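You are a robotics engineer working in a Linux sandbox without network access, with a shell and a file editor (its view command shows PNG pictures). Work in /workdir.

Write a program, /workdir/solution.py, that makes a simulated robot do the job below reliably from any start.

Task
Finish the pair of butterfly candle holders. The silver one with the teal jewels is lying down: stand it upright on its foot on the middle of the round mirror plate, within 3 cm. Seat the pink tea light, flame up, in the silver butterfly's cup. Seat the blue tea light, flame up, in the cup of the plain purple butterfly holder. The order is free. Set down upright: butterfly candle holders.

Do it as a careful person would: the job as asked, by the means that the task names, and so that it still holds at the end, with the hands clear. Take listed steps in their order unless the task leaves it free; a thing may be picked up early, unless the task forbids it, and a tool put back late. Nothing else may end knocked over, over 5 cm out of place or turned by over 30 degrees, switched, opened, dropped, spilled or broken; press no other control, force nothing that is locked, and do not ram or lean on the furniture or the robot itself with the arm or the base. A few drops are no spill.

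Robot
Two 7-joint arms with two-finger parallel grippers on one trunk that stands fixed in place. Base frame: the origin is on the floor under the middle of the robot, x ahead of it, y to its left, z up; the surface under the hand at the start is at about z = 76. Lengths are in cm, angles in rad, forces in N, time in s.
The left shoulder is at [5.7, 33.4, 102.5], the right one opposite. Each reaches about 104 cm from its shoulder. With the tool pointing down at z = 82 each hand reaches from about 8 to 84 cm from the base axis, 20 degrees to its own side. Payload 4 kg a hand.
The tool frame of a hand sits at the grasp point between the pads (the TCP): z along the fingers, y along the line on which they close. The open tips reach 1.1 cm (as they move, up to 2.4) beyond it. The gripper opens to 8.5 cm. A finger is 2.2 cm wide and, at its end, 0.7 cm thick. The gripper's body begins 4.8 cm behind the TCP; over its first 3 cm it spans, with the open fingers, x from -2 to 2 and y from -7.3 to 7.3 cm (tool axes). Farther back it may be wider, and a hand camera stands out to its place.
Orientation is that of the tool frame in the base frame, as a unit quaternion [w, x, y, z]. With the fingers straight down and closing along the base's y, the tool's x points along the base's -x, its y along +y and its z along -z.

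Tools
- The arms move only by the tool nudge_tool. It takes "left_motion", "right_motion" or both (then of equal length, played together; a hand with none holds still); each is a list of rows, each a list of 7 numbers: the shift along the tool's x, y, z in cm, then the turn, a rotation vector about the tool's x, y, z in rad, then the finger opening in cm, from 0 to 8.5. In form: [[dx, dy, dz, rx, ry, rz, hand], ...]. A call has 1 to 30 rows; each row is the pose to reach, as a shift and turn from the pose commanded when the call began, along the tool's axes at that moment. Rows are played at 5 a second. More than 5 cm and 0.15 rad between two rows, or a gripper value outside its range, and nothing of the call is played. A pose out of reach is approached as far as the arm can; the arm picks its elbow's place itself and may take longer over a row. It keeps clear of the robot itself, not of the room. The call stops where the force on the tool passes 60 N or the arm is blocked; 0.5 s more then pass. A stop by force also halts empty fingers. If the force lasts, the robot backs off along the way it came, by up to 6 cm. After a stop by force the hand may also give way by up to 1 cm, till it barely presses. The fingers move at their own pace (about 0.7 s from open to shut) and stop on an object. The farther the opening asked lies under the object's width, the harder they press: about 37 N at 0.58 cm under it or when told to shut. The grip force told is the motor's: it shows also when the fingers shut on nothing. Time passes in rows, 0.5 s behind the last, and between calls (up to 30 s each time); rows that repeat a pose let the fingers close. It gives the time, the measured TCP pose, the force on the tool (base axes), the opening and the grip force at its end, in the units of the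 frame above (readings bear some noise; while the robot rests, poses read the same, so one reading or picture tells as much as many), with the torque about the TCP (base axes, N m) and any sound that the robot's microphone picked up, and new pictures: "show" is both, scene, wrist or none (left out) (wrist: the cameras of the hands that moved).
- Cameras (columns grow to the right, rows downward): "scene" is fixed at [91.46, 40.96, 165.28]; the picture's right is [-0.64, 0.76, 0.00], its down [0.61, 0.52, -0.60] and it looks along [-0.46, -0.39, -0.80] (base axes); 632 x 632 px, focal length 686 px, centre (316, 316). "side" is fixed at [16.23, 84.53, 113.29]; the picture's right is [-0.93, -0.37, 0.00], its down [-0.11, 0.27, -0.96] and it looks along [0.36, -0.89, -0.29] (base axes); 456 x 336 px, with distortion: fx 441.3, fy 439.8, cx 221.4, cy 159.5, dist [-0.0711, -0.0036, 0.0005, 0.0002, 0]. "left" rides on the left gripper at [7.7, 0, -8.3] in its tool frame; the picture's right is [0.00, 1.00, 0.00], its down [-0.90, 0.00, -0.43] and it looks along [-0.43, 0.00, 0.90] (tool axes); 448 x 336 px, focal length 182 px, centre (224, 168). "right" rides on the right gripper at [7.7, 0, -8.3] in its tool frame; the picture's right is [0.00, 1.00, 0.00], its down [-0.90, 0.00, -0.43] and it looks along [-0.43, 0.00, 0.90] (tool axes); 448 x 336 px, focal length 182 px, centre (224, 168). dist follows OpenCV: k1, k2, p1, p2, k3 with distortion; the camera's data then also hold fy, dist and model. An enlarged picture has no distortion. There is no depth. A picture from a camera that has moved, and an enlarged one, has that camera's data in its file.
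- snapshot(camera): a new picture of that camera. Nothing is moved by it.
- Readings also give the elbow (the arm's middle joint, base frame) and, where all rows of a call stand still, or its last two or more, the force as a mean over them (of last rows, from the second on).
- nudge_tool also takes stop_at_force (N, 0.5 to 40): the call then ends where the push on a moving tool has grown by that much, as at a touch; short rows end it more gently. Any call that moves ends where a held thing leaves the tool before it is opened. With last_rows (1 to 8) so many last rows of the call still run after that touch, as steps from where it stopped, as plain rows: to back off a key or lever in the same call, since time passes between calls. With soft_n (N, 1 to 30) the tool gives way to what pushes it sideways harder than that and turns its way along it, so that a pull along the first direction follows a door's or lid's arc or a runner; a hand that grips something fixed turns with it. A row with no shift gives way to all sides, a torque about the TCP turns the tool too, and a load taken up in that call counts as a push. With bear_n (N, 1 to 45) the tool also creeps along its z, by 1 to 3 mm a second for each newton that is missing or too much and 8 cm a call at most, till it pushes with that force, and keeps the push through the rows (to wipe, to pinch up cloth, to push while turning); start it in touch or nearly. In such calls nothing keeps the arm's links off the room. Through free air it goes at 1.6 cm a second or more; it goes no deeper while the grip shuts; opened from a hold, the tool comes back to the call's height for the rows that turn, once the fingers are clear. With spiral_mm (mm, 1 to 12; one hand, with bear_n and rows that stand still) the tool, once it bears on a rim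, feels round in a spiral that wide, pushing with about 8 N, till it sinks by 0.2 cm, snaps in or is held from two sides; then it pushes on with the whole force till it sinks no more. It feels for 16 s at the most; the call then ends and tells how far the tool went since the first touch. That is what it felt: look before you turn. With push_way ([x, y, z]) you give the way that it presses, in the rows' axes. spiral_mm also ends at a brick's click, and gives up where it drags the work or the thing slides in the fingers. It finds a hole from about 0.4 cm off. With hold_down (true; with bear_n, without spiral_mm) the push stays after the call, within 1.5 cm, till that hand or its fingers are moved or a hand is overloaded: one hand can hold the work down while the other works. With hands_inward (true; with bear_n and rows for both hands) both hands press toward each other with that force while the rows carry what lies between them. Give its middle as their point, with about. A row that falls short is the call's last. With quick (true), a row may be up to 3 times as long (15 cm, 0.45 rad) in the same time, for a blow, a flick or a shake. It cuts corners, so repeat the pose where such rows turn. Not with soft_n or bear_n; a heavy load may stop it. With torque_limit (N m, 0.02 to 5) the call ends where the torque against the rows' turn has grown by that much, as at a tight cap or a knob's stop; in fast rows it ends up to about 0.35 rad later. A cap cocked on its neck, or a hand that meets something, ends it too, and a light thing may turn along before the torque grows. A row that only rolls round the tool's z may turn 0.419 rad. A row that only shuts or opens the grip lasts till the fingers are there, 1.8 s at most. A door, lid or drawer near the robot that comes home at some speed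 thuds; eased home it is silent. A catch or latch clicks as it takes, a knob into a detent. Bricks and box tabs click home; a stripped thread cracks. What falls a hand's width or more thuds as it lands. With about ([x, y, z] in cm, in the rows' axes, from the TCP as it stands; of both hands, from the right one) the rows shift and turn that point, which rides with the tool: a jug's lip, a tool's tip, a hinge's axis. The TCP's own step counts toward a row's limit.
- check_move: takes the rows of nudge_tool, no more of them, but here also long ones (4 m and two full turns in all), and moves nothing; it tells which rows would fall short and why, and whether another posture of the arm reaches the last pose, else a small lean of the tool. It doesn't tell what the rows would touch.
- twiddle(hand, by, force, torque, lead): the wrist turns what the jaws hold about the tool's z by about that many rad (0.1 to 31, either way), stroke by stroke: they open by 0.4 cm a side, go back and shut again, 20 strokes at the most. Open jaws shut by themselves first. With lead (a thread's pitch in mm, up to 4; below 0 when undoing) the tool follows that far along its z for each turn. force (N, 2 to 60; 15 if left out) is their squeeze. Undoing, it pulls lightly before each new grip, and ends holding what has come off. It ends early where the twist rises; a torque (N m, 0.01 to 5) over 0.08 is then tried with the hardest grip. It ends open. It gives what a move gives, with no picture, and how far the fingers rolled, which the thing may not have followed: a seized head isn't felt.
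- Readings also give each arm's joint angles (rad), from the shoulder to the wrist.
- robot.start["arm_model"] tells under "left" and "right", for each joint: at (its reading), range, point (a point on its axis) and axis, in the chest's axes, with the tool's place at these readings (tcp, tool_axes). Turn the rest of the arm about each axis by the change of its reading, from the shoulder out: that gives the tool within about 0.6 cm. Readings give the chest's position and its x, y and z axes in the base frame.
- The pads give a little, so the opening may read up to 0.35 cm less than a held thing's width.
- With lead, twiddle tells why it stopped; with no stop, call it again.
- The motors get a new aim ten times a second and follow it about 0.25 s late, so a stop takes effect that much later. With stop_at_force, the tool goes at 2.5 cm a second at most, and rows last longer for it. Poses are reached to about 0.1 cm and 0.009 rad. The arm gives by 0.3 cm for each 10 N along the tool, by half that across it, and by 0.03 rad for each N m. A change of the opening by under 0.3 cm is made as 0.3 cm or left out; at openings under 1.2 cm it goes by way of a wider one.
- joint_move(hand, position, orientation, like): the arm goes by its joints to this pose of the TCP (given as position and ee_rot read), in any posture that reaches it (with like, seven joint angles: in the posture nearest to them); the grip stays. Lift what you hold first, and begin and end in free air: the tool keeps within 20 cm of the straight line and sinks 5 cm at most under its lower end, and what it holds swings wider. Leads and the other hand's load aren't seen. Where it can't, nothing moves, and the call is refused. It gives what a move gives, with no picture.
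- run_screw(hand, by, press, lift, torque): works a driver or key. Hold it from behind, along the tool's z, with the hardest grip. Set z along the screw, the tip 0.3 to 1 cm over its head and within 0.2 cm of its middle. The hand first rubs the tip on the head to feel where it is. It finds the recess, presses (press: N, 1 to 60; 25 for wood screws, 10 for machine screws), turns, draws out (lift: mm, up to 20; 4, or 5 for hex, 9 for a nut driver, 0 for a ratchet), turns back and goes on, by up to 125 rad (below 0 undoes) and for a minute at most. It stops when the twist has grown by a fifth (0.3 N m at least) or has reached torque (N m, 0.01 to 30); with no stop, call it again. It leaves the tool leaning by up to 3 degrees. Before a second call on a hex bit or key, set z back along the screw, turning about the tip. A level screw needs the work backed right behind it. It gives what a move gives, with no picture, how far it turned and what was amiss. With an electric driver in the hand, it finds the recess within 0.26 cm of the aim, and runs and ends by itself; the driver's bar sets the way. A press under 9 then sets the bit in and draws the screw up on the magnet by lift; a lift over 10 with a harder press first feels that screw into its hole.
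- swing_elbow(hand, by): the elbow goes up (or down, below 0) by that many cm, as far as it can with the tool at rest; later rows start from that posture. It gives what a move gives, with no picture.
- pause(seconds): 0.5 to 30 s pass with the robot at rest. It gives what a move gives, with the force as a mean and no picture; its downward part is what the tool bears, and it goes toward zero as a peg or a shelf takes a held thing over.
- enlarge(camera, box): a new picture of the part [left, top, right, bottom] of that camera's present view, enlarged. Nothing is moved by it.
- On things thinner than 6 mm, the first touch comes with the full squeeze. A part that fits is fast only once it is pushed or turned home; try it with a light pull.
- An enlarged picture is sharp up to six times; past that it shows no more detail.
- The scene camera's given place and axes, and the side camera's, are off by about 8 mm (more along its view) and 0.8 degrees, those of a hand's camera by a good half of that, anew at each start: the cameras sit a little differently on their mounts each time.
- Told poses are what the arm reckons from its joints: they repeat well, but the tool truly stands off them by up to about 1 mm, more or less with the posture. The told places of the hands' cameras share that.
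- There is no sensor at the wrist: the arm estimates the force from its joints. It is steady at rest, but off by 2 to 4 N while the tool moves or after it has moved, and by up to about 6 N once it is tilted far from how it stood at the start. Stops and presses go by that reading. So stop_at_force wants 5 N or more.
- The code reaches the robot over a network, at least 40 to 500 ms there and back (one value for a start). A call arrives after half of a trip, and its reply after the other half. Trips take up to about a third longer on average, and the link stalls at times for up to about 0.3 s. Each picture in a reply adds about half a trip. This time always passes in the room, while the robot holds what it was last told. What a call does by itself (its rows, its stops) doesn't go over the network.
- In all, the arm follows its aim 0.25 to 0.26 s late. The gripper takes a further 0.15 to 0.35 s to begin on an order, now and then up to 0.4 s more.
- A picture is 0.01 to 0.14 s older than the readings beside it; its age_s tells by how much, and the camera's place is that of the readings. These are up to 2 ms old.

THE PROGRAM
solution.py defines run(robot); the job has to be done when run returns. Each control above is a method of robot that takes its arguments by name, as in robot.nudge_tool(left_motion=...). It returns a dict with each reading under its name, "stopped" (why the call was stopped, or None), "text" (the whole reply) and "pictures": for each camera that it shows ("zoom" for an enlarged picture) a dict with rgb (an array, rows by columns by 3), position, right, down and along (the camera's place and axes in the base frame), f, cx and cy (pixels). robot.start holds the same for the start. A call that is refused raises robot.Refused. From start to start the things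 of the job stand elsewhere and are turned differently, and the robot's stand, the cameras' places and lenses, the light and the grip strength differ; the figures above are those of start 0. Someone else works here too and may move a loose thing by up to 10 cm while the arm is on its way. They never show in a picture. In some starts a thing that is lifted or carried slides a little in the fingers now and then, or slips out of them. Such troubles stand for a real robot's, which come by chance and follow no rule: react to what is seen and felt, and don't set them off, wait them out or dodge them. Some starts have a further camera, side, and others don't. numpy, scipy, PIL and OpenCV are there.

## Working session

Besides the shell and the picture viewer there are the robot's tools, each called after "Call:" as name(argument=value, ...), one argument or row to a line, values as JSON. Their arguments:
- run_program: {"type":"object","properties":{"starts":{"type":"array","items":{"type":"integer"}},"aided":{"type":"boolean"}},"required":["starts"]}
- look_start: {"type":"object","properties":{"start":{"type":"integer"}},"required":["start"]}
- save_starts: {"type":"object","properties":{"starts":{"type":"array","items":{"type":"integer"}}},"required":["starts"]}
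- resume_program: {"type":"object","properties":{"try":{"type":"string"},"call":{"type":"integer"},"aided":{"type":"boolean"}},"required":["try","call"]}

Start 0 reads:
time_s: 0.0
left_position: [46.53, 28.12, 101.81]
left_ee_rot: [0.001, 0.0, 1.0, 0.0]
left_force: [0.0, 0.0, 0.0]
left_torque: [0.0, 0.0, 0.0]
left_finger_gap: 8.52
left_grip_force: 0.0
left_joint angles: [-0.613, 0.466, -1.086, 1.614, 0.422, 1.318, 2.604]
left_elbow: [20.61, 44.31, 140.3]
right_position: [49.54, -22.38, 101.15]
right_ee_rot: [0.0, 0.0, 1.0, 0.0]
right_force: [0.0, 0.0, 0.0]
right_torque: [0.0, 0.0, 0.0]
right_finger_gap: 8.52
right_grip_force: 0.1
right_joint angles: [-0.422, 0.593, -1.11, 1.499, 0.534, 1.381, 2.421]
right_elbow: [26.59, -43.29, 137.69]
chest position: [0.0, -0.0, 102.47]
chest axes: [[1.0, -0.0002, 0.0], [0.0002, 1.0, 0.0], [0.0, 0.0, 1.0]]
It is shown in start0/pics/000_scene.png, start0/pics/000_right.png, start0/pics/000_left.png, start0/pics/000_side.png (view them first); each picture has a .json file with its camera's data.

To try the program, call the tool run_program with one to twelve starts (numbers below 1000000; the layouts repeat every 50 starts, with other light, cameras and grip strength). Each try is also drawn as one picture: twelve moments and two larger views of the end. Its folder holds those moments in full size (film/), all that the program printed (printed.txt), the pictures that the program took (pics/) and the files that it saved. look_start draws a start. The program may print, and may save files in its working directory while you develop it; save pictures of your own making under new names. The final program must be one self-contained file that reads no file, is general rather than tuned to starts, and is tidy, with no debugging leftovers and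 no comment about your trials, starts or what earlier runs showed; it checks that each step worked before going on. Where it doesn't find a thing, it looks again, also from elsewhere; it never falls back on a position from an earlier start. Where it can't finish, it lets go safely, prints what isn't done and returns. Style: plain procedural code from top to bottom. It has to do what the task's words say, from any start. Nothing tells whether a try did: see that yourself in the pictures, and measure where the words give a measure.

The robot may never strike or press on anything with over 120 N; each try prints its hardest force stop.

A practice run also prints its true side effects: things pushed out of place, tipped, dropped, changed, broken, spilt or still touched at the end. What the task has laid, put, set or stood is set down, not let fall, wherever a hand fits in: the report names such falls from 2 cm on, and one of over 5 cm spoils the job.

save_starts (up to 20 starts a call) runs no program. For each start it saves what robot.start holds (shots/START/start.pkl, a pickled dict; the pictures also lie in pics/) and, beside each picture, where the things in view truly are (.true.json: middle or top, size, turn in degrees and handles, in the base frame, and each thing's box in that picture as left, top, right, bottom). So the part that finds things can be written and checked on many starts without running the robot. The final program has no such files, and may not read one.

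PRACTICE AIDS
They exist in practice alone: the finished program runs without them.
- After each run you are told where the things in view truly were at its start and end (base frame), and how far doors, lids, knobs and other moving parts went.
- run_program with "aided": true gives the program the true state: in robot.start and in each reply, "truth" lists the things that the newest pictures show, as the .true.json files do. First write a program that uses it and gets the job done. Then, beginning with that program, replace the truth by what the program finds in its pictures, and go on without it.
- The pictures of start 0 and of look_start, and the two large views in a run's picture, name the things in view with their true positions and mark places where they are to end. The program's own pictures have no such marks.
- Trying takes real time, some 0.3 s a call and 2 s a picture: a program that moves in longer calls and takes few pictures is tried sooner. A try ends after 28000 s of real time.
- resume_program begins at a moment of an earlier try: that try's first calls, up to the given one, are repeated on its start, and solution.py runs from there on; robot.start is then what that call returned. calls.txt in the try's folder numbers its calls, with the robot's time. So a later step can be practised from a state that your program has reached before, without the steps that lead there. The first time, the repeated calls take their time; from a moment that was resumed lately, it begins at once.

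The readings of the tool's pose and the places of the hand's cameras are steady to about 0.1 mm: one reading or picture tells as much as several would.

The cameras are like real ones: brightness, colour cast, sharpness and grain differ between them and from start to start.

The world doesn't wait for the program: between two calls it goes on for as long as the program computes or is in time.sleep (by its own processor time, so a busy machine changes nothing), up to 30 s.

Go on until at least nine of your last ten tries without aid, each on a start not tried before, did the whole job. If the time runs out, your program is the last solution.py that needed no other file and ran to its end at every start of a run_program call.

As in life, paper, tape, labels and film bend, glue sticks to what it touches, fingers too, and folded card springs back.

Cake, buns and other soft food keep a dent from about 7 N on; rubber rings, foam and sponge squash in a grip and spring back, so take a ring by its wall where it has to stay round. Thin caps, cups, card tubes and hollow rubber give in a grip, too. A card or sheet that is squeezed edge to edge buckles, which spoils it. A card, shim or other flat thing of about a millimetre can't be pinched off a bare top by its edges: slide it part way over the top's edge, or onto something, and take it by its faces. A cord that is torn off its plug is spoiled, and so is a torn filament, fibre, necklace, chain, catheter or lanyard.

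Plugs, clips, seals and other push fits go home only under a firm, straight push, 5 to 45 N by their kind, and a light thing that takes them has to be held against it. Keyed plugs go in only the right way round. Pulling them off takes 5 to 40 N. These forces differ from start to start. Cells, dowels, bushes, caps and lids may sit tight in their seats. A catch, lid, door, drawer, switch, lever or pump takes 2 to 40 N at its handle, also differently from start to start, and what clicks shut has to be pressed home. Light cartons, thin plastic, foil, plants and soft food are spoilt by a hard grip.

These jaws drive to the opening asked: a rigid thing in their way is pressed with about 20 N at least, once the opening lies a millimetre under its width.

```bash
cd /workdir; ls -laR . | head -50; cat start0/pics/*.json; nproc; free -g; python3 -c "import cv2, scipy, numpy; print(cv2.__version__, scipy.__version__, numpy.__version__)"; python3 --version
```

```text
.:
total 16
drwxr-xr-x  4 agent agent 4096 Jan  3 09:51 .
drwxr-xr-x 22 root  root  4096 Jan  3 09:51 ..
drwxr-xr-x  2 agent agent 4096 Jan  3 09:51 pics
drwxr-xr-x  3 agent agent 4096 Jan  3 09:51 start0

./pics:
total 8
drwxr-xr-x 2 agent agent 4096 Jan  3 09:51 .
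drwxr-xr-x 4 agent agent 4096 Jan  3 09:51 ..

./start0:
total 12
drwxr-xr-x 3 agent agent 4096 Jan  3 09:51 .
drwxr-xr-x 4 agent agent 4096 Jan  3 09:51 ..
drwxr-xr-x 2 agent agent 4096 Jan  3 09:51 pics

./start0/pics:
total 1232
drwxr-xr-x 2 agent agent   4096 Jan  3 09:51 .
drwxr-xr-x 3 agent agent   4096 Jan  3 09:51 ..
-rw-r--r-- 1 agent agent    195 Jan  1  1970 000_left.json
-rw-r--r-- 1 agent agent 200448 Jan  1  1970 000_left.png
-rw-r--r-- 1 agent agent    194 Jan  1  1970 000_right.json
-rw-r--r-- 1 agent agent 215781 Jan  1  1970 000_right.png
-rw-r--r-- 1 agent agent    196 Jan  1  1970 000_scene.json
-rw-r--r-- 1 agent agent 577708 Jan  1  1970 000_scene.png
-rw-r--r-- 1 agent agent    276 Jan  1  1970 000_side.json
-rw-r--r-- 1 agent agent 235977 Jan  1  1970 000_side.png
{"position": [38.78, 28.07, 110.12], "right": [-0.0013, 1.0, -0.0009], "down": [0.9013, 0.0015, 0.4331], "along": [0.4331, -0.0003, -0.9013], "f": 182.4, "cx": 224.0, "cy": 168.0, "age_s": 0.044}{"position": [41.91, -22.38, 109.54], "right": [-0.0006, 1.0, 0.0003], "down": [0.9016, 0.0004, 0.4324], "along": [0.4324, 0.0005, -0.9016], "f": 182.4, "cx": 224.0, "cy": 168.0, "age_s": 0.034}{"position": [91.46, 40.96, 165.28], "right": [-0.6446, 0.7645, 0.0], "down": [0.6109, 0.5151, -0.6012], "along": [-0.4596, -0.3876, -0.7991], "f": 686.2, "cx": 316.0, "cy": 316.0, "age_s": 0.039}{"position": [16.23, 84.53, 113.29], "right": [-0.9275, -0.3738, 0.0], "down": [-0.1102, 0.2733, -0.9556], "along": [0.3572, -0.8863, -0.2947], "f": 441.3, "cx": 221.4, "cy": 159.5, "fy": 439.8, "dist": [-0.0711, -0.0036, 0.0005, 0.0002, 0], "model": "radial", "age_s": 0.027}2
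               total        used        free      shared  buff/cache   available
Mem:               3           0           3           0           0           3
Swap:              0           0           0
4.12.0 1.16.1 2.3.5
Python 3.13.15
```

View /workdir/start0/pics/000_scene.png

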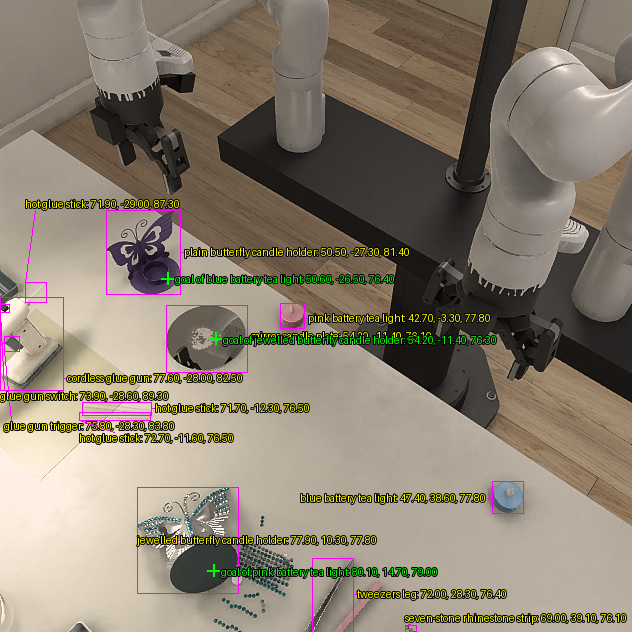

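View /workdir/start0/pics/000_right.png

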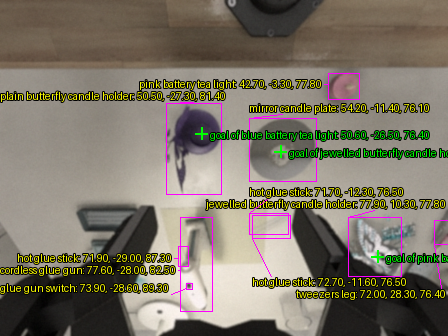

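View /workdir/start0/pics/000_left.png

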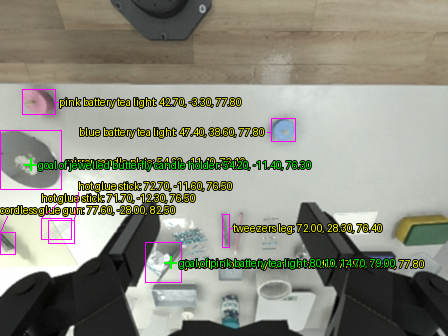

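View /workdir/start0/pics/000_side.png

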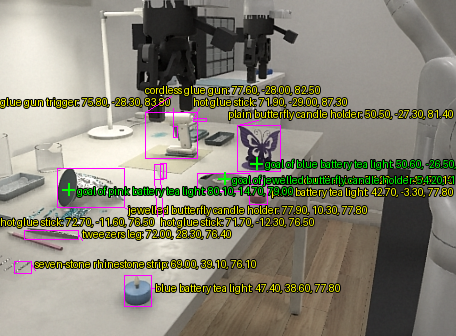

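Call:
save_starts(
  starts=[0,1,2,3,4,5,6,7,8,9,10,11,12,13,14,15,16,17,18,19],
)

```text
shots/0: start.pkl, pics/000_scene.true.json, pics/000_right.true.json, pics/000_left.true.json, pics/000_side.true.json
shots/1: start.pkl, pics/000_scene.true.json, pics/000_right.true.json, pics/000_left.true.json, pics/000_side.true.json
shots/2: start.pkl, pics/000_scene.true.json, pics/000_right.true.json, pics/000_left.true.json, pics/000_side.true.json
shots/3: start.pkl, pics/000_scene.true.json, pics/000_right.true.json, pics/000_left.true.json, pics/000_side.true.json
shots/4: start.pkl, pics/000_scene.true.json, pics/000_right.true.json, pics/000_left.true.json, pics/000_side.true.json
shots/5: start.pkl, pics/000_scene.true.json, pics/000_right.true.json, pics/000_left.true.json, pics/000_side.true.json
shots/6: start.pkl, pics/000_scene.true.json, pics/000_right.true.json, pics/000_left.true.json, pics/000_side.true.json
shots/7: start.pkl, pics/000_scene.true.json, pics/000_right.true.json, pics/000_left.true.json, pics/000_side.true.json
shots/8: start.pkl, pics/000_scene.true.json, pics/000_right.true.json, pics/000_left.true.json, pics/000_side.true.json
shots/9: start.pkl, pics/000_scene.true.json, pics/000_right.true.json, pics/000_left.true.json, pics/000_side.true.json
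shots/10: start.pkl, pics/000_scene.true.json, pics/000_right.true.json, pics/000_left.true.json, pics/000_side.true.json
shots/11: start.pkl, pics/000_scene.true.json, pics/000_right.true.json, pics/000_left.true.json, pics/000_side.true.json
shots/12: start.pkl, pics/000_scene.true.json, pics/000_right.true.json, pics/000_left.true.json, pics/000_side.true.json
shots/13: start.pkl, pics/000_scene.true.json, pics/000_right.true.json, pics/000_left.true.json, pics/000_side.true.json
shots/14: start.pkl, pics/000_scene.true.json, pics/000_right.true.json, pics/000_left.true.json, pics/000_side.true.json
shots/15: start.pkl, pics/000_scene.true.json, pics/000_right.true.json, pics/000_left.true.json, pics/000_side.true.json
shots/16: start.pkl, pics/000_scene.true.json, pics/000_right.true.json, pics/000_left.true.json, pics/000_side.true.json
shots/17: start.pkl, pics/000_scene.true.json, pics/000_right.true.json, pics/000_left.true.json, pics/000_side.true.json
shots/18: start.pkl, pics/000_scene.true.json, pics/000_right.true.json, pics/000_left.true.json, pics/000_side.true.json
shots/19: start.pkl, pics/000_scene.true.json, pics/000_right.true.json, pics/000_left.true.json, pics/000_side.true.json
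```

Call:
save_starts(
  starts=[20,21,22,23,24,25,26,27,28,29,30,31,32,33,34,35,36,37,38,39],
)

```text
shots/20: start.pkl, pics/000_scene.true.json, pics/000_right.true.json, pics/000_left.true.json, pics/000_side.true.json
shots/21: start.pkl, pics/000_scene.true.json, pics/000_right.true.json, pics/000_left.true.json, pics/000_side.true.json
shots/22: start.pkl, pics/000_scene.true.json, pics/000_right.true.json, pics/000_left.true.json, pics/000_side.true.json
shots/23: start.pkl, pics/000_scene.true.json, pics/000_right.true.json, pics/000_left.true.json, pics/000_side.true.json
shots/24: start.pkl, pics/000_scene.true.json, pics/000_right.true.json, pics/000_left.true.json, pics/000_side.true.json
shots/25: start.pkl, pics/000_scene.true.json, pics/000_right.true.json, pics/000_left.true.json, pics/000_side.true.json
shots/26: start.pkl, pics/000_scene.true.json, pics/000_right.true.json, pics/000_left.true.json, pics/000_side.true.json
shots/27: start.pkl, pics/000_scene.true.json, pics/000_right.true.json, pics/000_left.true.json, pics/000_side.true.json
shots/28: start.pkl, pics/000_scene.true.json, pics/000_right.true.json, pics/000_left.true.json, pics/000_side.true.json
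shots/29: start.pkl, pics/000_scene.true.json, pics/000_right.true.json, pics/000_left.true.json, pics/000_side.true.json
shots/30: start.pkl, pics/000_scene.true.json, pics/000_right.true.json, pics/000_left.true.json, pics/000_side.true.json
shots/31: start.pkl, pics/000_scene.true.json, pics/000_right.true.json, pics/000_left.true.json, pics/000_side.true.json
shots/32: start.pkl, pics/000_scene.true.json, pics/000_right.true.json, pics/000_left.true.json, pics/000_side.true.json
shots/33: start.pkl, pics/000_scene.true.json, pics/000_right.true.json, pics/000_left.true.json, pics/000_side.true.json
shots/34: start.pkl, pics/000_scene.true.json, pics/000_right.true.json, pics/000_left.true.json, pics/000_side.true.json
shots/35: start.pkl, pics/000_scene.true.json, pics/000_right.true.json, pics/000_left.true.json, pics/000_side.true.json
shots/36: start.pkl, pics/000_scene.true.json, pics/000_right.true.json, pics/000_left.true.json, pics/000_side.true.json
shots/37: start.pkl, pics/000_scene.true.json, pics/000_right.true.json, pics/000_left.true.json, pics/000_side.true.json
shots/38: start.pkl, pics/000_scene.true.json, pics/000_right.true.json, pics/000_left.true.json, pics/000_side.true.json
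shots/39: start.pkl, pics/000_scene.true.json, pics/000_right.true.json, pics/000_left.true.json, pics/000_side.true.json
```

```bash
cd /workdir; ls -R shots/0; cat shots/0/pics/000_scene.true.json; echo; python3 -c "
import pickle
d=pickle.load(open('shots/0/start.pkl','rb'))
for k,v in d.items():
    if k=='pictures':
        for n,p in v.items(): print(n,{a:(b if a!='rgb' else b.shape) for a,b in p.items()})
    else: print(k,':',v)
"
```

```text
shots/0:
pics
start.pkl

shots/0/pics:
000_left.json
000_left.png
000_left.true.json
000_right.json
000_right.png
000_right.true.json
000_scene.json
000_scene.png
000_scene.true.json
000_side.json
000_side.png
000_side.true.json
{"time_s": 0.0, "things": [{"name": "jewelled butterfly candle holder", "centre": [77.9, 10.3, 77.8], "size": [12.9, 8.5, 10.8], "yaw": 154.0, "tilt": 113, "foot_top_z": [71.9, 83.8], "box": [137, 487, 238, 593]}, {"name": "mirror candle plate", "top": [54.2, -11.4, 76.3], "size": [8.8, 8.8], "yaw": 101.0}, {"name": "pink battery tea light", "centre": [42.7, -3.3, 77.8], "size": [3.8, 3.8, 3.7], "yaw": 115.0, "tilt": 0, "foot_top_z": [76.0, 79.7], "box": [280, 303, 304, 328]}, {"name": "tea light cup", "top": [80.1, 14.7, 79.0], "size": [4.0, 4.0], "yaw": 154.0}, {"name": "blue battery tea light", "centre": [47.4, 38.6, 77.8], "size": [3.8, 3.8, 3.7], "yaw": -178.0, "tilt": 0, "foot_top_z": [76.0, 79.7], "box": [492, 481, 523, 513]}, {"name": "plain holder cup", "top": [50.6, -26.5, 76.4], "size": [4.0, 4.0], "yaw": 0.0}, {"name": "plain butterfly candle holder", "centre": [50.5, -27.3, 81.4], "size": [12.8, 8.5, 10.7], "yaw": -8.0, "tilt": 0, "foot_top_z": [76.0, 86.7], "box": [106, 210, 180, 294]}, {"name": "hot glue stick", "centre": [71.9, -29.0, 87.3], "size": [10.0, 0.7, 0.7], "yaw": 10.0, "tilt":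 0, "foot_top_z": [86.9, 87.6], "box": [25, 282, 46, 302]}, {"name": "mirror candle plate", "centre": [54.2, -11.4, 76.1], "size": [12.7, 12.7, 0.3], "yaw": 101.0, "tilt": 0, "foot_top_z": [76.0, 76.3], "box": [166, 305, 247, 372]}, {"name": "glue gun switch", "centre": [73.9, -28.6, 89.3], "handles": [[73.9, -28.6, 89.4]], "moves": "slides", "axis": [0.98, 0.17, 0.0], "now": 0.0, "shut_open": [0.0, 0.7], "box": [0, 304, 9, 312]}, {"name": "glue gun trigger", "centre": [75.8, -28.3, 83.8], "handles": [[76.3, -28.2, 82.9]], "moves": "slides", "axis": [-0.98, -0.17, 0.0], "now": -0.0, "shut_open": [0.0, 0.8], "box": [4, 336, 19, 351]}, {"name": "cordless glue gun", "centre": [77.6, -28.0, 82.5], "size": [15.2, 4.6, 12.8], "yaw": 10.0, "tilt": 0, "foot_top_z": [76.1, 88.9], "box": [0, 297, 63, 390]}, {"name": "hot glue stick", "centre": [71.7, -12.3, 76.5], "size": [10.0, 0.7, 0.7], "yaw": 123.0, "tilt": 2, "foot_top_z": [76.0, 76.9], "box": [82, 402, 151, 415]}, {"name": "hot glue stick", "centre": [72.7, -11.6, 76.5], "size": [10.0, 0.7, 0.7], "yaw": 128.0, "tilt": 2, "foot_top_z": [76.0, 76.9], "box": [79, 412, 150, 420]}, {"name": "seven-stone rhinestone strip", "centre": [69.0, 39.1, 76.1], "size": [3.7, 0.5, 0.2], "yaw": -86.0, "tilt": 0, "foot_top_z": [76.0, 76.2], "box": [405, 625, 416, 632]}, {"name": "tweezers leg", "centre": [72.0, 28.3, 76.4], "moves": "turns", "axis": [0.0, 0.0, -1.0], "pivot": [67.0, 27.5, 76.0], "now": -0.0, "shut_open": [0.0, 4.0], "box": [312, 558, 353, 632]}]}
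stopped : None
text : time_s: 0.0
left_position: [46.53, 28.12, 101.81]
left_ee_rot: [0.001, 0.0, 1.0, 0.0]
left_force: [0.0, 0.0, 0.0]
left_torque: [0.0, 0.0, 0.0]
left_finger_gap: 8.52
left_grip_force: 0.0
left_joint angles: [-0.613, 0.466, -1.086, 1.614, 0.422, 1.318, 2.604]
left_elbow: [20.61, 44.31, 140.3]
right_position: [49.54, -22.38, 101.15]
right_ee_rot: [0.0, 0.0, 1.0, 0.0]
right_force: [0.0, 0.0, 0.0]
right_torque: [0.0, 0.0, 0.0]
right_finger_gap: 8.52
right_grip_force: 0.1
right_joint angles: [-0.422, 0.593, -1.11, 1.499, 0.534, 1.381, 2.421]
right_elbow: [26.59, -43.29, 137.69]
chest position: [0.0, -0.0, 102.47]
chest axes: [[1.0, -0.0002, 0.0], [0.0002, 1.0, 0.0], [0.0, 0.0, 1.0]]
time_s : 0.0
left_position : [46.53, 28.12, 101.81]
left_ee_rot : [0.001, 0.0, 1.0, 0.0]
left_force : [0.0, 0.0, 0.0]
left_torque : [0.0, 0.0, 0.0]
left_finger_gap : 8.52
left_grip_force : 0.0
left_joint angles : [-0.613, 0.466, -1.086, 1.614, 0.422, 1.318, 2.604]
left_elbow : [20.61, 44.31, 140.3]
right_position : [49.54, -22.38, 101.15]
right_ee_rot : [0.0, 0.0, 1.0, 0.0]
right_force : [0.0, 0.0, 0.0]
right_torque : [0.0, 0.0, 0.0]
right_finger_gap : 8.52
right_grip_force : 0.1
right_joint angles : [-0.422, 0.593, -1.11, 1.499, 0.534, 1.381, 2.421]
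right_elbow : [26.59, -43.29, 137.69]
chest position : [0.0, -0.0, 102.47]
chest axes : [[1.0, -0.0002, 0.0], [0.0002, 1.0, 0.0], [0.0, 0.0, 1.0]]
scene {'position': array([ 91.46,  40.96, 165.28]), 'right': array([-0.6446,  0.7645,  0.    ]), 'down': array([ 0.6109,  0.5151, -0.6012]), 'along': array([-0.4596, -0.3876, -0.7991]), 'f': 686.2, 'cx': 316.0, 'cy': 316.0, 'age_s': 0.039, 'rgb': (632, 632, 3)}
right {'position': array([ 41.91, -22.38, 109.54]), 'right': array([-6.e-04,  1.e+00,  3.e-04]), 'down': array([9.016e-01, 4.000e-04, 4.324e-01]), 'along': array([ 4.324e-01,  5.000e-04, -9.016e-01]), 'f': 182.4, 'cx': 224.0, 'cy': 168.0, 'age_s': 0.034, 'rgb': (336, 448, 3)}
left {'position': array([ 38.78,  28.07, 110.12]), 'right': array([-1.3e-03,  1.0e+00, -9.0e-04]), 'down': array([0.9013, 0.0015, 0.4331]), 'along': array([ 4.331e-01, -3.000e-04, -9.013e-01]), 'f': 182.4, 'cx': 224.0, 'cy': 168.0, 'age_s': 0.044, 'rgb': (336, 448, 3)}
side {'position': array([ 16.23,  84.53, 113.29]), 'right': array([-0.9275, -0.3738,  0.    ]), 'down': array([-0.1102,  0.2733, -0.9556]), 'along': array([ 0.3572, -0.8863, -0.2947]), 'f': 441.3, 'cx': 221.4, 'cy': 159.5, 'fy': 439.8, 'dist': array([-0.0711, -0.0036,  0.0005,  0.0002,  0.    ]), 'model': 'radial', 'age_s': 0.027, 'rgb': (336, 456, 3)}
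arm_model : {'left': {'at': [-0.61174, 0.46565, -1.08525, 1.6146, 0.42289, 1.31755, 2.60455], 'range': [[-3.05433, 3.05433], [-2.19911, 2.19911], [-3.05433, 3.05433], [0.03491, 2.53073], [-3.05433, 3.05433], [-2.04204, 2.04204], [-3.05433, 3.05433]], 'point': [[6.0, 33.0, -12.84], [5.69, 33.44, 0.0], [13.06, 39.39, 18.8], [20.55, 44.28, 37.85], [37.66, 33.42, 32.92], [46.47, 28.16, 30.29], [46.49, 28.14, 13.55]], 'axis': [[0.0, 0.0, -1.0], [-0.5743, 0.8186, 0.0], [0.3676, 0.2579, 0.8935], [0.3788, 0.8359, -0.3971], [0.8325, -0.4953, -0.2484], [0.5114, 0.8594, 0.0004], [0.002, -0.0007, -1.0]], 'slides': [False, False, False, False, False, False, False], 'tcp': [46.52, 28.13, -0.66], 'tool_axes': [[-1.0, -0.0003, -0.002], [-0.0003, 1.0, -0.0007], [0.002, -0.0007, -1.0]]}, 'right': {'at': [-0.42202, 0.59289, -1.1102, 1.49941, 0.53494, 1.38021, 2.4206], 'range': [[-3.05433, 3.05433], [-2.19911, 2.19911], [-3.05433, 3.05433], [0.03491, 2.53073], [-3.05433, 3.05433], [-2.04204, 2.04204], [-3.05433, 3.05433]], 'point': [[6.0, -33.0, -12.84], [5.78, -33.49, 0.0], [16.24, -38.89, 17.45], [26.65, -43.25, 35.22], [41.71, -29.29, 31.61], [49.51, -22.41, 29.61], [49.52, -22.39, 12.86]], 'axis': [[0.0, 0.0, 1.0], [0.4096, 0.9122, 0.0], [-0.5097, 0.2289, -0.8294], [-0.4957, 0.7098, 0.5005], [-0.7378, -0.6482, 0.1885], [-0.66, 0.7512, -0.0002], [-0.0008, -0.0005, 1.0]], 'slides': [False, False, False, False, False, False, False], 'tcp': [49.53, -22.38, -1.34], 'tool_axes': [[-1.0, 0.0001, -0.0008], [0.0001, 1.0, 0.0005], [0.0008, 0.0005, -1.0]]}}
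```

Call:
save_starts(
  starts=[40,41,42,43,44,45,46,47,48,49],
)

```text
shots/40: start.pkl, pics/000_scene.true.json, pics/000_right.true.json, pics/000_left.true.json, pics/000_side.true.json
shots/41: start.pkl, pics/000_scene.true.json, pics/000_right.true.json, pics/000_left.true.json, pics/000_side.true.json
shots/42: start.pkl, pics/000_scene.true.json, pics/000_right.true.json, pics/000_left.true.json, pics/000_side.true.json
shots/43: start.pkl, pics/000_scene.true.json, pics/000_right.true.json, pics/000_left.true.json, pics/000_side.true.json
shots/44: start.pkl, pics/000_scene.true.json, pics/000_right.true.json, pics/000_left.true.json, pics/000_side.true.json
shots/45: start.pkl, pics/000_scene.true.json, pics/000_right.true.json, pics/000_left.true.json, pics/000_side.true.json
shots/46: start.pkl, pics/000_scene.true.json, pics/000_right.true.json, pics/000_left.true.json, pics/000_side.true.json
shots/47: start.pkl, pics/000_scene.true.json, pics/000_right.true.json, pics/000_left.true.json, pics/000_side.true.json
shots/48: start.pkl, pics/000_scene.true.json, pics/000_right.true.json, pics/000_left.true.json, pics/000_side.true.json
shots/49: start.pkl, pics/000_scene.true.json, pics/000_right.true.json, pics/000_left.true.json, pics/000_side.true.json
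```

```bash
cd /workdir; mkdir -p dev; cat > dev/list.py <<'E'
import json,pickle,glob,numpy as np
for s in range(50):
    try: d=pickle.load(open(f'shots/{s}/start.pkl','rb'))
    except: continue
    T={}
    for f in glob.glob(f'shots/{s}/pics/*.true.json'):
        for t in json.load(open(f))['things']:
            k=t['name']+('_top' if 'top' in t else '')
            T[k]=t
    def g(n):
        t=T.get(n)
        if t is None: return '---'
        return f"{t.get('centre',t.get('top'))} y{t.get('yaw')} t{t.get('tilt','')}"
    print(s,'J',g('jewelled butterfly candle holder'),'cup',g('tea light cup_top'),'| M',g('mirror candle plate'),'| P',g('plain butterfly candle holder'),'| pk',T.get('pink battery tea light',{}).get('centre'),'bl',T.get('blue battery tea light',{}).get('centre'), 'side' in d['pictures'])
E
python3 dev/list.py
```

```text
0 J [77.9, 10.3, 77.8] y154.0 t113 cup [80.1, 14.7, 79.0] y154.0 t | M [54.2, -11.4, 76.1] y101.0 t0 | P [50.5, -27.3, 81.4] y-8.0 t0 | pk [42.7, -3.3, 77.8] bl [47.4, 38.6, 77.8] True
1 J [72.9, 10.3, 77.8] y154.0 t113 cup [75.1, 14.7, 79.0] y154.0 t | M --- | P --- | pk [49.6, 20.4, 77.8] bl [54.5, 41.8, 77.8] True
2 J [77.9, 5.3, 77.8] y154.0 t113 cup [80.1, 9.7, 79.0] y154.0 t | M [47.3, -11.4, 76.1] y-156.0 t0 | P [51.1, -45.7, 81.4] y142.0 t0 | pk [55.7, 25.2, 77.8] bl [49.1, 28.0, 77.8] True
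3 J [77.9, 10.3, 77.8] y154.0 t113 cup [80.1, 14.7, 79.0] y154.0 t | M [53.3, 12.6, 76.1] y159.0 t0 | P --- | pk [44.4, 36.2, 77.8] bl [47.6, 42.2, 77.8] True
4 J [77.9, 0.3, 77.8] y154.0 t113 cup [80.1, 4.7, 79.0] y154.0 t | M [48.8, -15.2, 76.1] y153.0 t0 | P [46.3, -40.6, 81.4] y-179.0 t0 | pk [52.5, 0.8, 77.8] bl [47.2, 39.2, 77.8] True
5 J [72.9, 0.3, 77.8] y154.0 t113 cup [75.1, 4.7, 79.0] y154.0 t | M [47.5, -14.0, 76.1] y99.0 t0 | P [42.8, -32.6, 81.4] y-128.0 t0 | pk [40.8, 13.9, 77.8] bl [49.3, 40.2, 77.8] True
6 J [72.9, 10.3, 77.8] y154.0 t113 cup [75.1, 14.7, 79.0] y154.0 t | M [55.1, 0.2, 76.1] y-93.0 t0 | P [40.7, -22.8, 81.4] y-150.0 t0 | pk [53.1, 11.6, 77.8] bl [45.7, 33.7, 77.8] True
7 J [77.9, 10.3, 77.8] y154.0 t113 cup [80.1, 14.7, 79.0] y154.0 t | M [56.0, 0.0, 76.1] y-90.0 t0 | P [54.4, -13.5, 81.4] y155.0 t0 | pk [47.0, 9.9, 77.8] bl [48.3, 18.1, 77.8] True
8 J [77.9, 10.3, 77.8] y154.0 t113 cup [80.1, 14.7, 79.0] y154.0 t | M [47.5, -5.3, 76.1] y-7.0 t0 | P [54.9, -22.7, 81.4] y111.0 t0 | pk [42.4, 19.4, 77.8] bl [55.4, 18.0, 77.8] True
9 J [82.9, 5.3, 77.8] y154.0 t113 cup [85.1, 9.7, 79.0] y154.0 t | M [59.4, -2.6, 76.1] y-38.0 t0 | P [50.7, -29.8, 81.4] y24.0 t0 | pk [66.1, 32.0, 77.8] bl [57.4, 41.2, 77.8] True
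10 J [77.9, 5.3, 77.8] y154.0 t113 cup [80.1, 9.7, 79.0] y154.0 t | M [51.0, -3.4, 76.1] y137.0 t0 | P [47.2, -33.8, 81.4] y126.0 t0 | pk [51.5, 30.3, 77.8] bl [58.4, 40.0, 77.8] True
11 J [82.9, 10.3, 77.8] y154.0 t113 cup [85.1, 14.7, 79.0] y154.0 t | M [53.1, 6.1, 76.1] y-48.0 t0 | P [61.5, -14.2, 81.4] y-59.0 t0 | pk [53.0, 35.7, 77.8] bl [49.5, 19.4, 77.8] True
12 J [82.9, 0.3, 77.8] y154.0 t113 cup [85.1, 4.7, 79.0] y154.0 t | M [53.5, -13.3, 76.1] y106.0 t0 | P [50.7, -45.2, 81.4] y-158.0 t0 | pk [57.9, 24.2, 77.8] bl [67.2, -4.4, 77.8] True
13 J [82.9, 5.3, 77.8] y154.0 t113 cup [85.1, 9.7, 79.0] y154.0 t | M [64.9, -9.5, 76.1] y-93.0 t0 | P [58.5, -33.8, 81.4] y-87.0 t0 | pk [62.2, 5.2, 77.8] bl [52.7, 31.5, 77.8] True
14 J [72.9, 5.3, 77.8] y154.0 t113 cup [75.1, 9.7, 79.0] y154.0 t | M [47.3, 2.4, 76.1] y-40.0 t0 | P [42.6, -31.3, 81.4] y89.0 t0 | pk [41.8, 25.3, 77.8] bl [54.1, 32.0, 77.8] True
15 J [77.9, 5.3, 77.8] y154.0 t113 cup [80.1, 9.7, 79.0] y154.0 t | M [53.7, -2.9, 76.1] y-105.0 t0 | P [53.4, -28.4, 81.4] y-61.0 t0 | pk [56.5, 19.9, 77.8] bl [45.3, 25.6, 77.8] True
16 J [77.9, 0.3, 77.8] y154.0 t113 cup [80.1, 4.7, 79.0] y154.0 t | M [47.1, 2.8, 76.1] y-114.0 t0 | P [48.1, -46.3, 81.4] y-130.0 t0 | pk [60.8, 20.2, 77.8] bl [53.5, 22.8, 77.8] True
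17 J [77.9, 0.3, 77.8] y154.0 t113 cup [80.1, 4.7, 79.0] y154.0 t | M [55.7, -6.8, 76.1] y109.0 t0 | P [45.6, -31.9, 81.4] y-70.0 t0 | pk [57.0, 6.9, 77.8] bl [47.4, 39.9, 77.8] True
18 J [77.9, 5.3, 77.8] y154.0 t113 cup [80.1, 9.7, 79.0] y154.0 t | M [59.3, -8.9, 76.1] y-9.0 t0 | P [58.8, -43.5, 81.4] y3.0 t0 | pk [46.0, 32.2, 77.8] bl [61.0, 18.8, 77.8] True
19 J [77.9, 5.3, 77.8] y154.0 t113 cup [80.1, 9.7, 79.0] y154.0 t | M [57.4, -7.7, 76.1] y-12.0 t0 | P [58.4, -37.4, 81.4] y18.0 t0 | pk [48.6, 5.4, 77.8] bl [46.1, 40.7, 77.8] True
20 J [77.9, 0.3, 77.8] y154.0 t113 cup [80.1, 4.7, 79.0] y154.0 t | M [55.3, -12.2, 76.1] y-80.0 t0 | P [49.5, -29.0, 81.4] y133.0 t0 | pk [43.4, 16.3, 77.8] bl [43.7, 35.8, 77.8] True
21 J [72.9, 10.3, 77.8] y154.0 t113 cup [75.1, 14.7, 79.0] y154.0 t | M [49.4, 5.1, 76.1] y62.0 t0 | P --- | pk [39.1, 19.4, 77.8] bl [38.8, 46.3, 77.8] True
22 J [72.9, 0.3, 77.8] y154.0 t113 cup [75.1, 4.7, 79.0] y154.0 t | M [52.5, 4.4, 76.1] y-47.0 t0 | P [42.7, -32.2, 81.4] y4.0 t0 | pk [55.8, 27.5, 77.8] bl [39.1, 8.3, 77.8] True
23 J [82.9, 5.3, 77.8] y154.0 t113 cup [85.1, 9.7, 79.0] y154.0 t | M [51.7, -6.4, 76.1] y154.0 t0 | P [53.1, -29.1, 81.4] y20.0 t0 | pk [60.9, 14.2, 77.8] bl [66.6, 31.8, 77.8] True
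24 J [72.9, 10.3, 77.8] y154.0 t113 cup [75.1, 14.7, 79.0] y154.0 t | M [52.8, 1.9, 76.1] y82.0 t0 | P --- | pk [54.9, 15.9, 77.8] bl [43.8, 49.8, 77.8] True
25 J [77.9, 0.3, 77.8] y154.0 t113 cup [80.1, 4.7, 79.0] y154.0 t | M [46.8, -8.6, 76.1] y-164.0 t0 | P [50.0, -43.3, 81.4] y-3.0 t0 | pk [42.2, 4.1, 77.8] bl [46.2, 23.1, 77.8] True
26 J [82.9, 0.3, 77.8] y154.0 t113 cup [85.1, 4.7, 79.0] y154.0 t | M [52.5, -5.9, 76.1] y9.0 t0 | P [62.0, -32.6, 81.4] y61.0 t0 | pk [68.5, 1.9, 77.8] bl [59.9, 12.8, 77.8] True
27 J [82.9, 5.3, 77.8] y154.0 t113 cup [85.1, 9.7, 79.0] y154.0 t | M [59.2, 5.8, 76.1] y-164.0 t0 | P [61.1, -38.0, 81.4] y120.0 t0 | pk [64.0, 33.4, 77.8] bl [67.5, 20.1, 77.8] True
28 J [72.9, 5.3, 77.8] y154.0 t113 cup [75.1, 9.7, 79.0] y154.0 t | M [42.5, -2.8, 76.1] y-81.0 t0 | P [49.2, -38.2, 81.4] y-148.0 t0 | pk [59.0, 9.2, 77.8] bl [40.9, 11.6, 77.8] True
29 J [77.9, 0.3, 77.8] y154.0 t113 cup [80.1, 4.7, 79.0] y154.0 t | M [52.2, -13.6, 76.1] y-123.0 t0 | P [47.3, -36.5, 81.4] y-20.0 t0 | pk [62.3, 18.7, 77.8] bl [62.5, 29.1, 77.8] True
30 J [77.9, 5.3, 77.8] y154.0 t113 cup [80.1, 9.7, 79.0] y154.0 t | M [50.4, 0.6, 76.1] y21.0 t0 | P [57.1, -20.9, 81.4] y-164.0 t0 | pk [41.7, 17.0, 77.8] bl [51.1, 18.9, 77.8] True
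31 J [82.9, 5.3, 77.8] y154.0 t113 cup [85.1, 9.7, 79.0] y154.0 t | M [57.2, 0.4, 76.1] y-171.0 t0 | P [57.8, -48.1, 81.4] y125.0 t0 | pk [61.6, 35.1, 77.8] bl [58.6, 25.5, 77.8] True
32 J [77.9, 5.3, 77.8] y154.0 t113 cup [80.1, 9.7, 79.0] y154.0 t | M [47.9, -5.0, 76.1] y-152.0 t0 | P [58.4, -26.6, 81.4] y37.0 t0 | pk [62.3, 29.1, 77.8] bl [56.4, 21.1, 77.8] True
33 J [77.9, 5.3, 77.8] y154.0 t113 cup [80.1, 9.7, 79.0] y154.0 t | M [55.3, -0.2, 76.1] y-57.0 t0 | P --- | pk [57.4, 17.6, 77.8] bl [58.9, 45.9, 77.8] True
34 J [72.9, 5.3, 77.8] y154.0 t113 cup [75.1, 9.7, 79.0] y154.0 t | M [47.9, 0.2, 76.1] y62.0 t0 | P [41.3, -36.7, 81.4] y-66.0 t0 | pk [57.5, 32.8, 77.8] bl [45.7, 33.3, 77.8] True
35 J [77.9, 0.3, 77.8] y154.0 t113 cup [80.1, 4.7, 79.0] y154.0 t | M [53.0, -15.6, 76.1] y176.0 t0 | P [56.5, -40.4, 81.4] y146.0 t0 | pk [49.0, -0.1, 77.8] bl [63.7, -1.1, 77.8] True
36 J [77.9, 5.3, 77.8] y154.0 t113 cup [80.1, 9.7, 79.0] y154.0 t | M [51.8, -2.7, 76.1] y-63.0 t0 | P --- | pk [44.3, 9.8, 77.8] bl [64.1, 6.1, 77.8] True
37 J [77.9, 0.3, 77.8] y154.0 t113 cup [80.1, 4.7, 79.0] y154.0 t | M [53.4, -13.7, 76.1] y-84.0 t0 | P [50.6, -53.1, 81.4] y51.0 t0 | pk [54.2, 26.5, 77.8] bl [49.5, -0.9, 77.8] True
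38 J [72.9, 10.3, 77.8] y154.0 t113 cup [75.1, 14.7, 79.0] y154.0 t | M [41.0, 12.9, 76.1] y115.0 t0 | P [42.0, -15.8, 81.4] y117.0 t0 | pk [44.1, 30.3, 77.8] bl [50.5, 41.4, 77.8] True
39 J [72.9, 0.3, 77.8] y154.0 t113 cup [75.1, 4.7, 79.0] y154.0 t | M [45.3, -3.5, 76.1] y178.0 t0 | P [49.2, -33.1, 81.4] y73.0 t0 | pk [47.1, -13.8, 77.8] bl [38.9, 16.6, 77.8] True
40 J [72.9, 5.3, 77.8] y154.0 t113 cup [75.1, 9.7, 79.0] y154.0 t | M [44.2, -5.5, 76.1] y151.0 t0 | P [47.1, -48.3, 81.4] y-22.0 t0 | pk [41.5, 10.6, 77.8] bl [52.5, 21.8, 77.8] True
41 J [72.9, 5.3, 77.8] y154.0 t113 cup [75.1, 9.7, 79.0] y154.0 t | M [47.8, -4.1, 76.1] y107.0 t0 | P [46.5, -30.8, 81.4] y-42.0 t0 | pk [54.8, 8.0, 77.8] bl [37.4, 32.1, 77.8] True
42 J [77.9, 0.3, 77.8] y154.0 t113 cup [80.1, 4.7, 79.0] y154.0 t | M [48.9, -5.3, 76.1] y26.0 t0 | P [50.5, -29.5, 81.4] y-66.0 t0 | pk [57.2, 7.3, 77.8] bl [57.8, 25.8, 77.8] True
43 J [72.9, 5.3, 77.8] y154.0 t113 cup [75.1, 9.7, 79.0] y154.0 t | M [54.1, -10.1, 76.1] y-98.0 t0 | P [44.9, -35.4, 81.4] y133.0 t0 | pk [54.6, 11.5, 77.8] bl [38.0, 20.7, 77.8] True
44 J [82.9, 5.3, 77.8] y154.0 t113 cup [85.1, 9.7, 79.0] y154.0 t | M [55.9, -1.3, 76.1] y142.0 t0 | P --- | pk [66.7, 29.5, 77.8] bl [59.6, 18.5, 77.8] True
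45 J [82.9, 5.3, 77.8] y154.0 t113 cup [85.1, 9.7, 79.0] y154.0 t | M [63.8, -7.1, 76.1] y-77.0 t0 | P [50.3, -46.6, 81.4] y154.0 t0 | pk [67.8, 4.4, 77.8] bl [48.3, 28.5, 77.8] True
46 J [82.9, 0.3, 77.8] y154.0 t113 cup [85.1, 4.7, 79.0] y154.0 t | M [52.6, -2.3, 76.1] y2.0 t0 | P [53.5, -26.6, 81.4] y-88.0 t0 | pk [49.8, 12.5, 77.8] bl [55.2, 37.8, 77.8] True
47 J [77.9, 10.3, 77.8] y154.0 t113 cup [80.1, 14.7, 79.0] y154.0 t | M [51.1, -20.7, 76.1] y42.0 t0 | P [56.8, -44.2, 81.4] y-175.0 t0 | pk [47.7, 14.1, 77.8] bl [57.0, 23.8, 77.8] True
48 J [72.9, 5.3, 77.8] y154.0 t113 cup [75.1, 9.7, 79.0] y154.0 t | M [44.4, -3.1, 76.1] y-13.0 t0 | P [55.6, -28.4, 81.4] y-97.0 t0 | pk [39.5, 33.8, 77.8] bl [57.4, 31.3, 77.8] True
49 J [72.9, 5.3, 77.8] y154.0 t113 cup [75.1, 9.7, 79.0] y154.0 t | M [53.0, -3.1, 76.1] y-148.0 t0 | P [44.7, -25.1, 81.4] y-3.0 t0 | pk [42.7, 18.8, 77.8] bl [52.7, 34.7, 77.8] True
```

```bash
cd /workdir; cat > dev/sheet.py <<'E'
import pickle,numpy as np,cv2,sys
cam=sys.argv[1]; ss=[int(a) for a in sys.argv[3:]]
ims=[]
for s in ss:
    d=pickle.load(open(f'shots/{s}/start.pkl','rb'))
    im=d['pictures'][cam]['rgb'][:,:,::-1].copy()
    cv2.putText(im,str(s),(5,25),0,0.9,(0,255,255),2)
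    ims.append(im)
n=3
while len(ims)%n: ims.append(ims[0]*0)
cv2.imwrite(sys.argv[2],np.vstack([np.hstack(ims[i:i+n]) for i in range(0,len(ims),n)]))
E
python3 dev/sheet.py scene dev/a.png 0 1 2 3 4 9; python3 dev/sheet.py side dev/b.png 0 1 2 3 4 9 12 21 38
```

```text
(no output)
```

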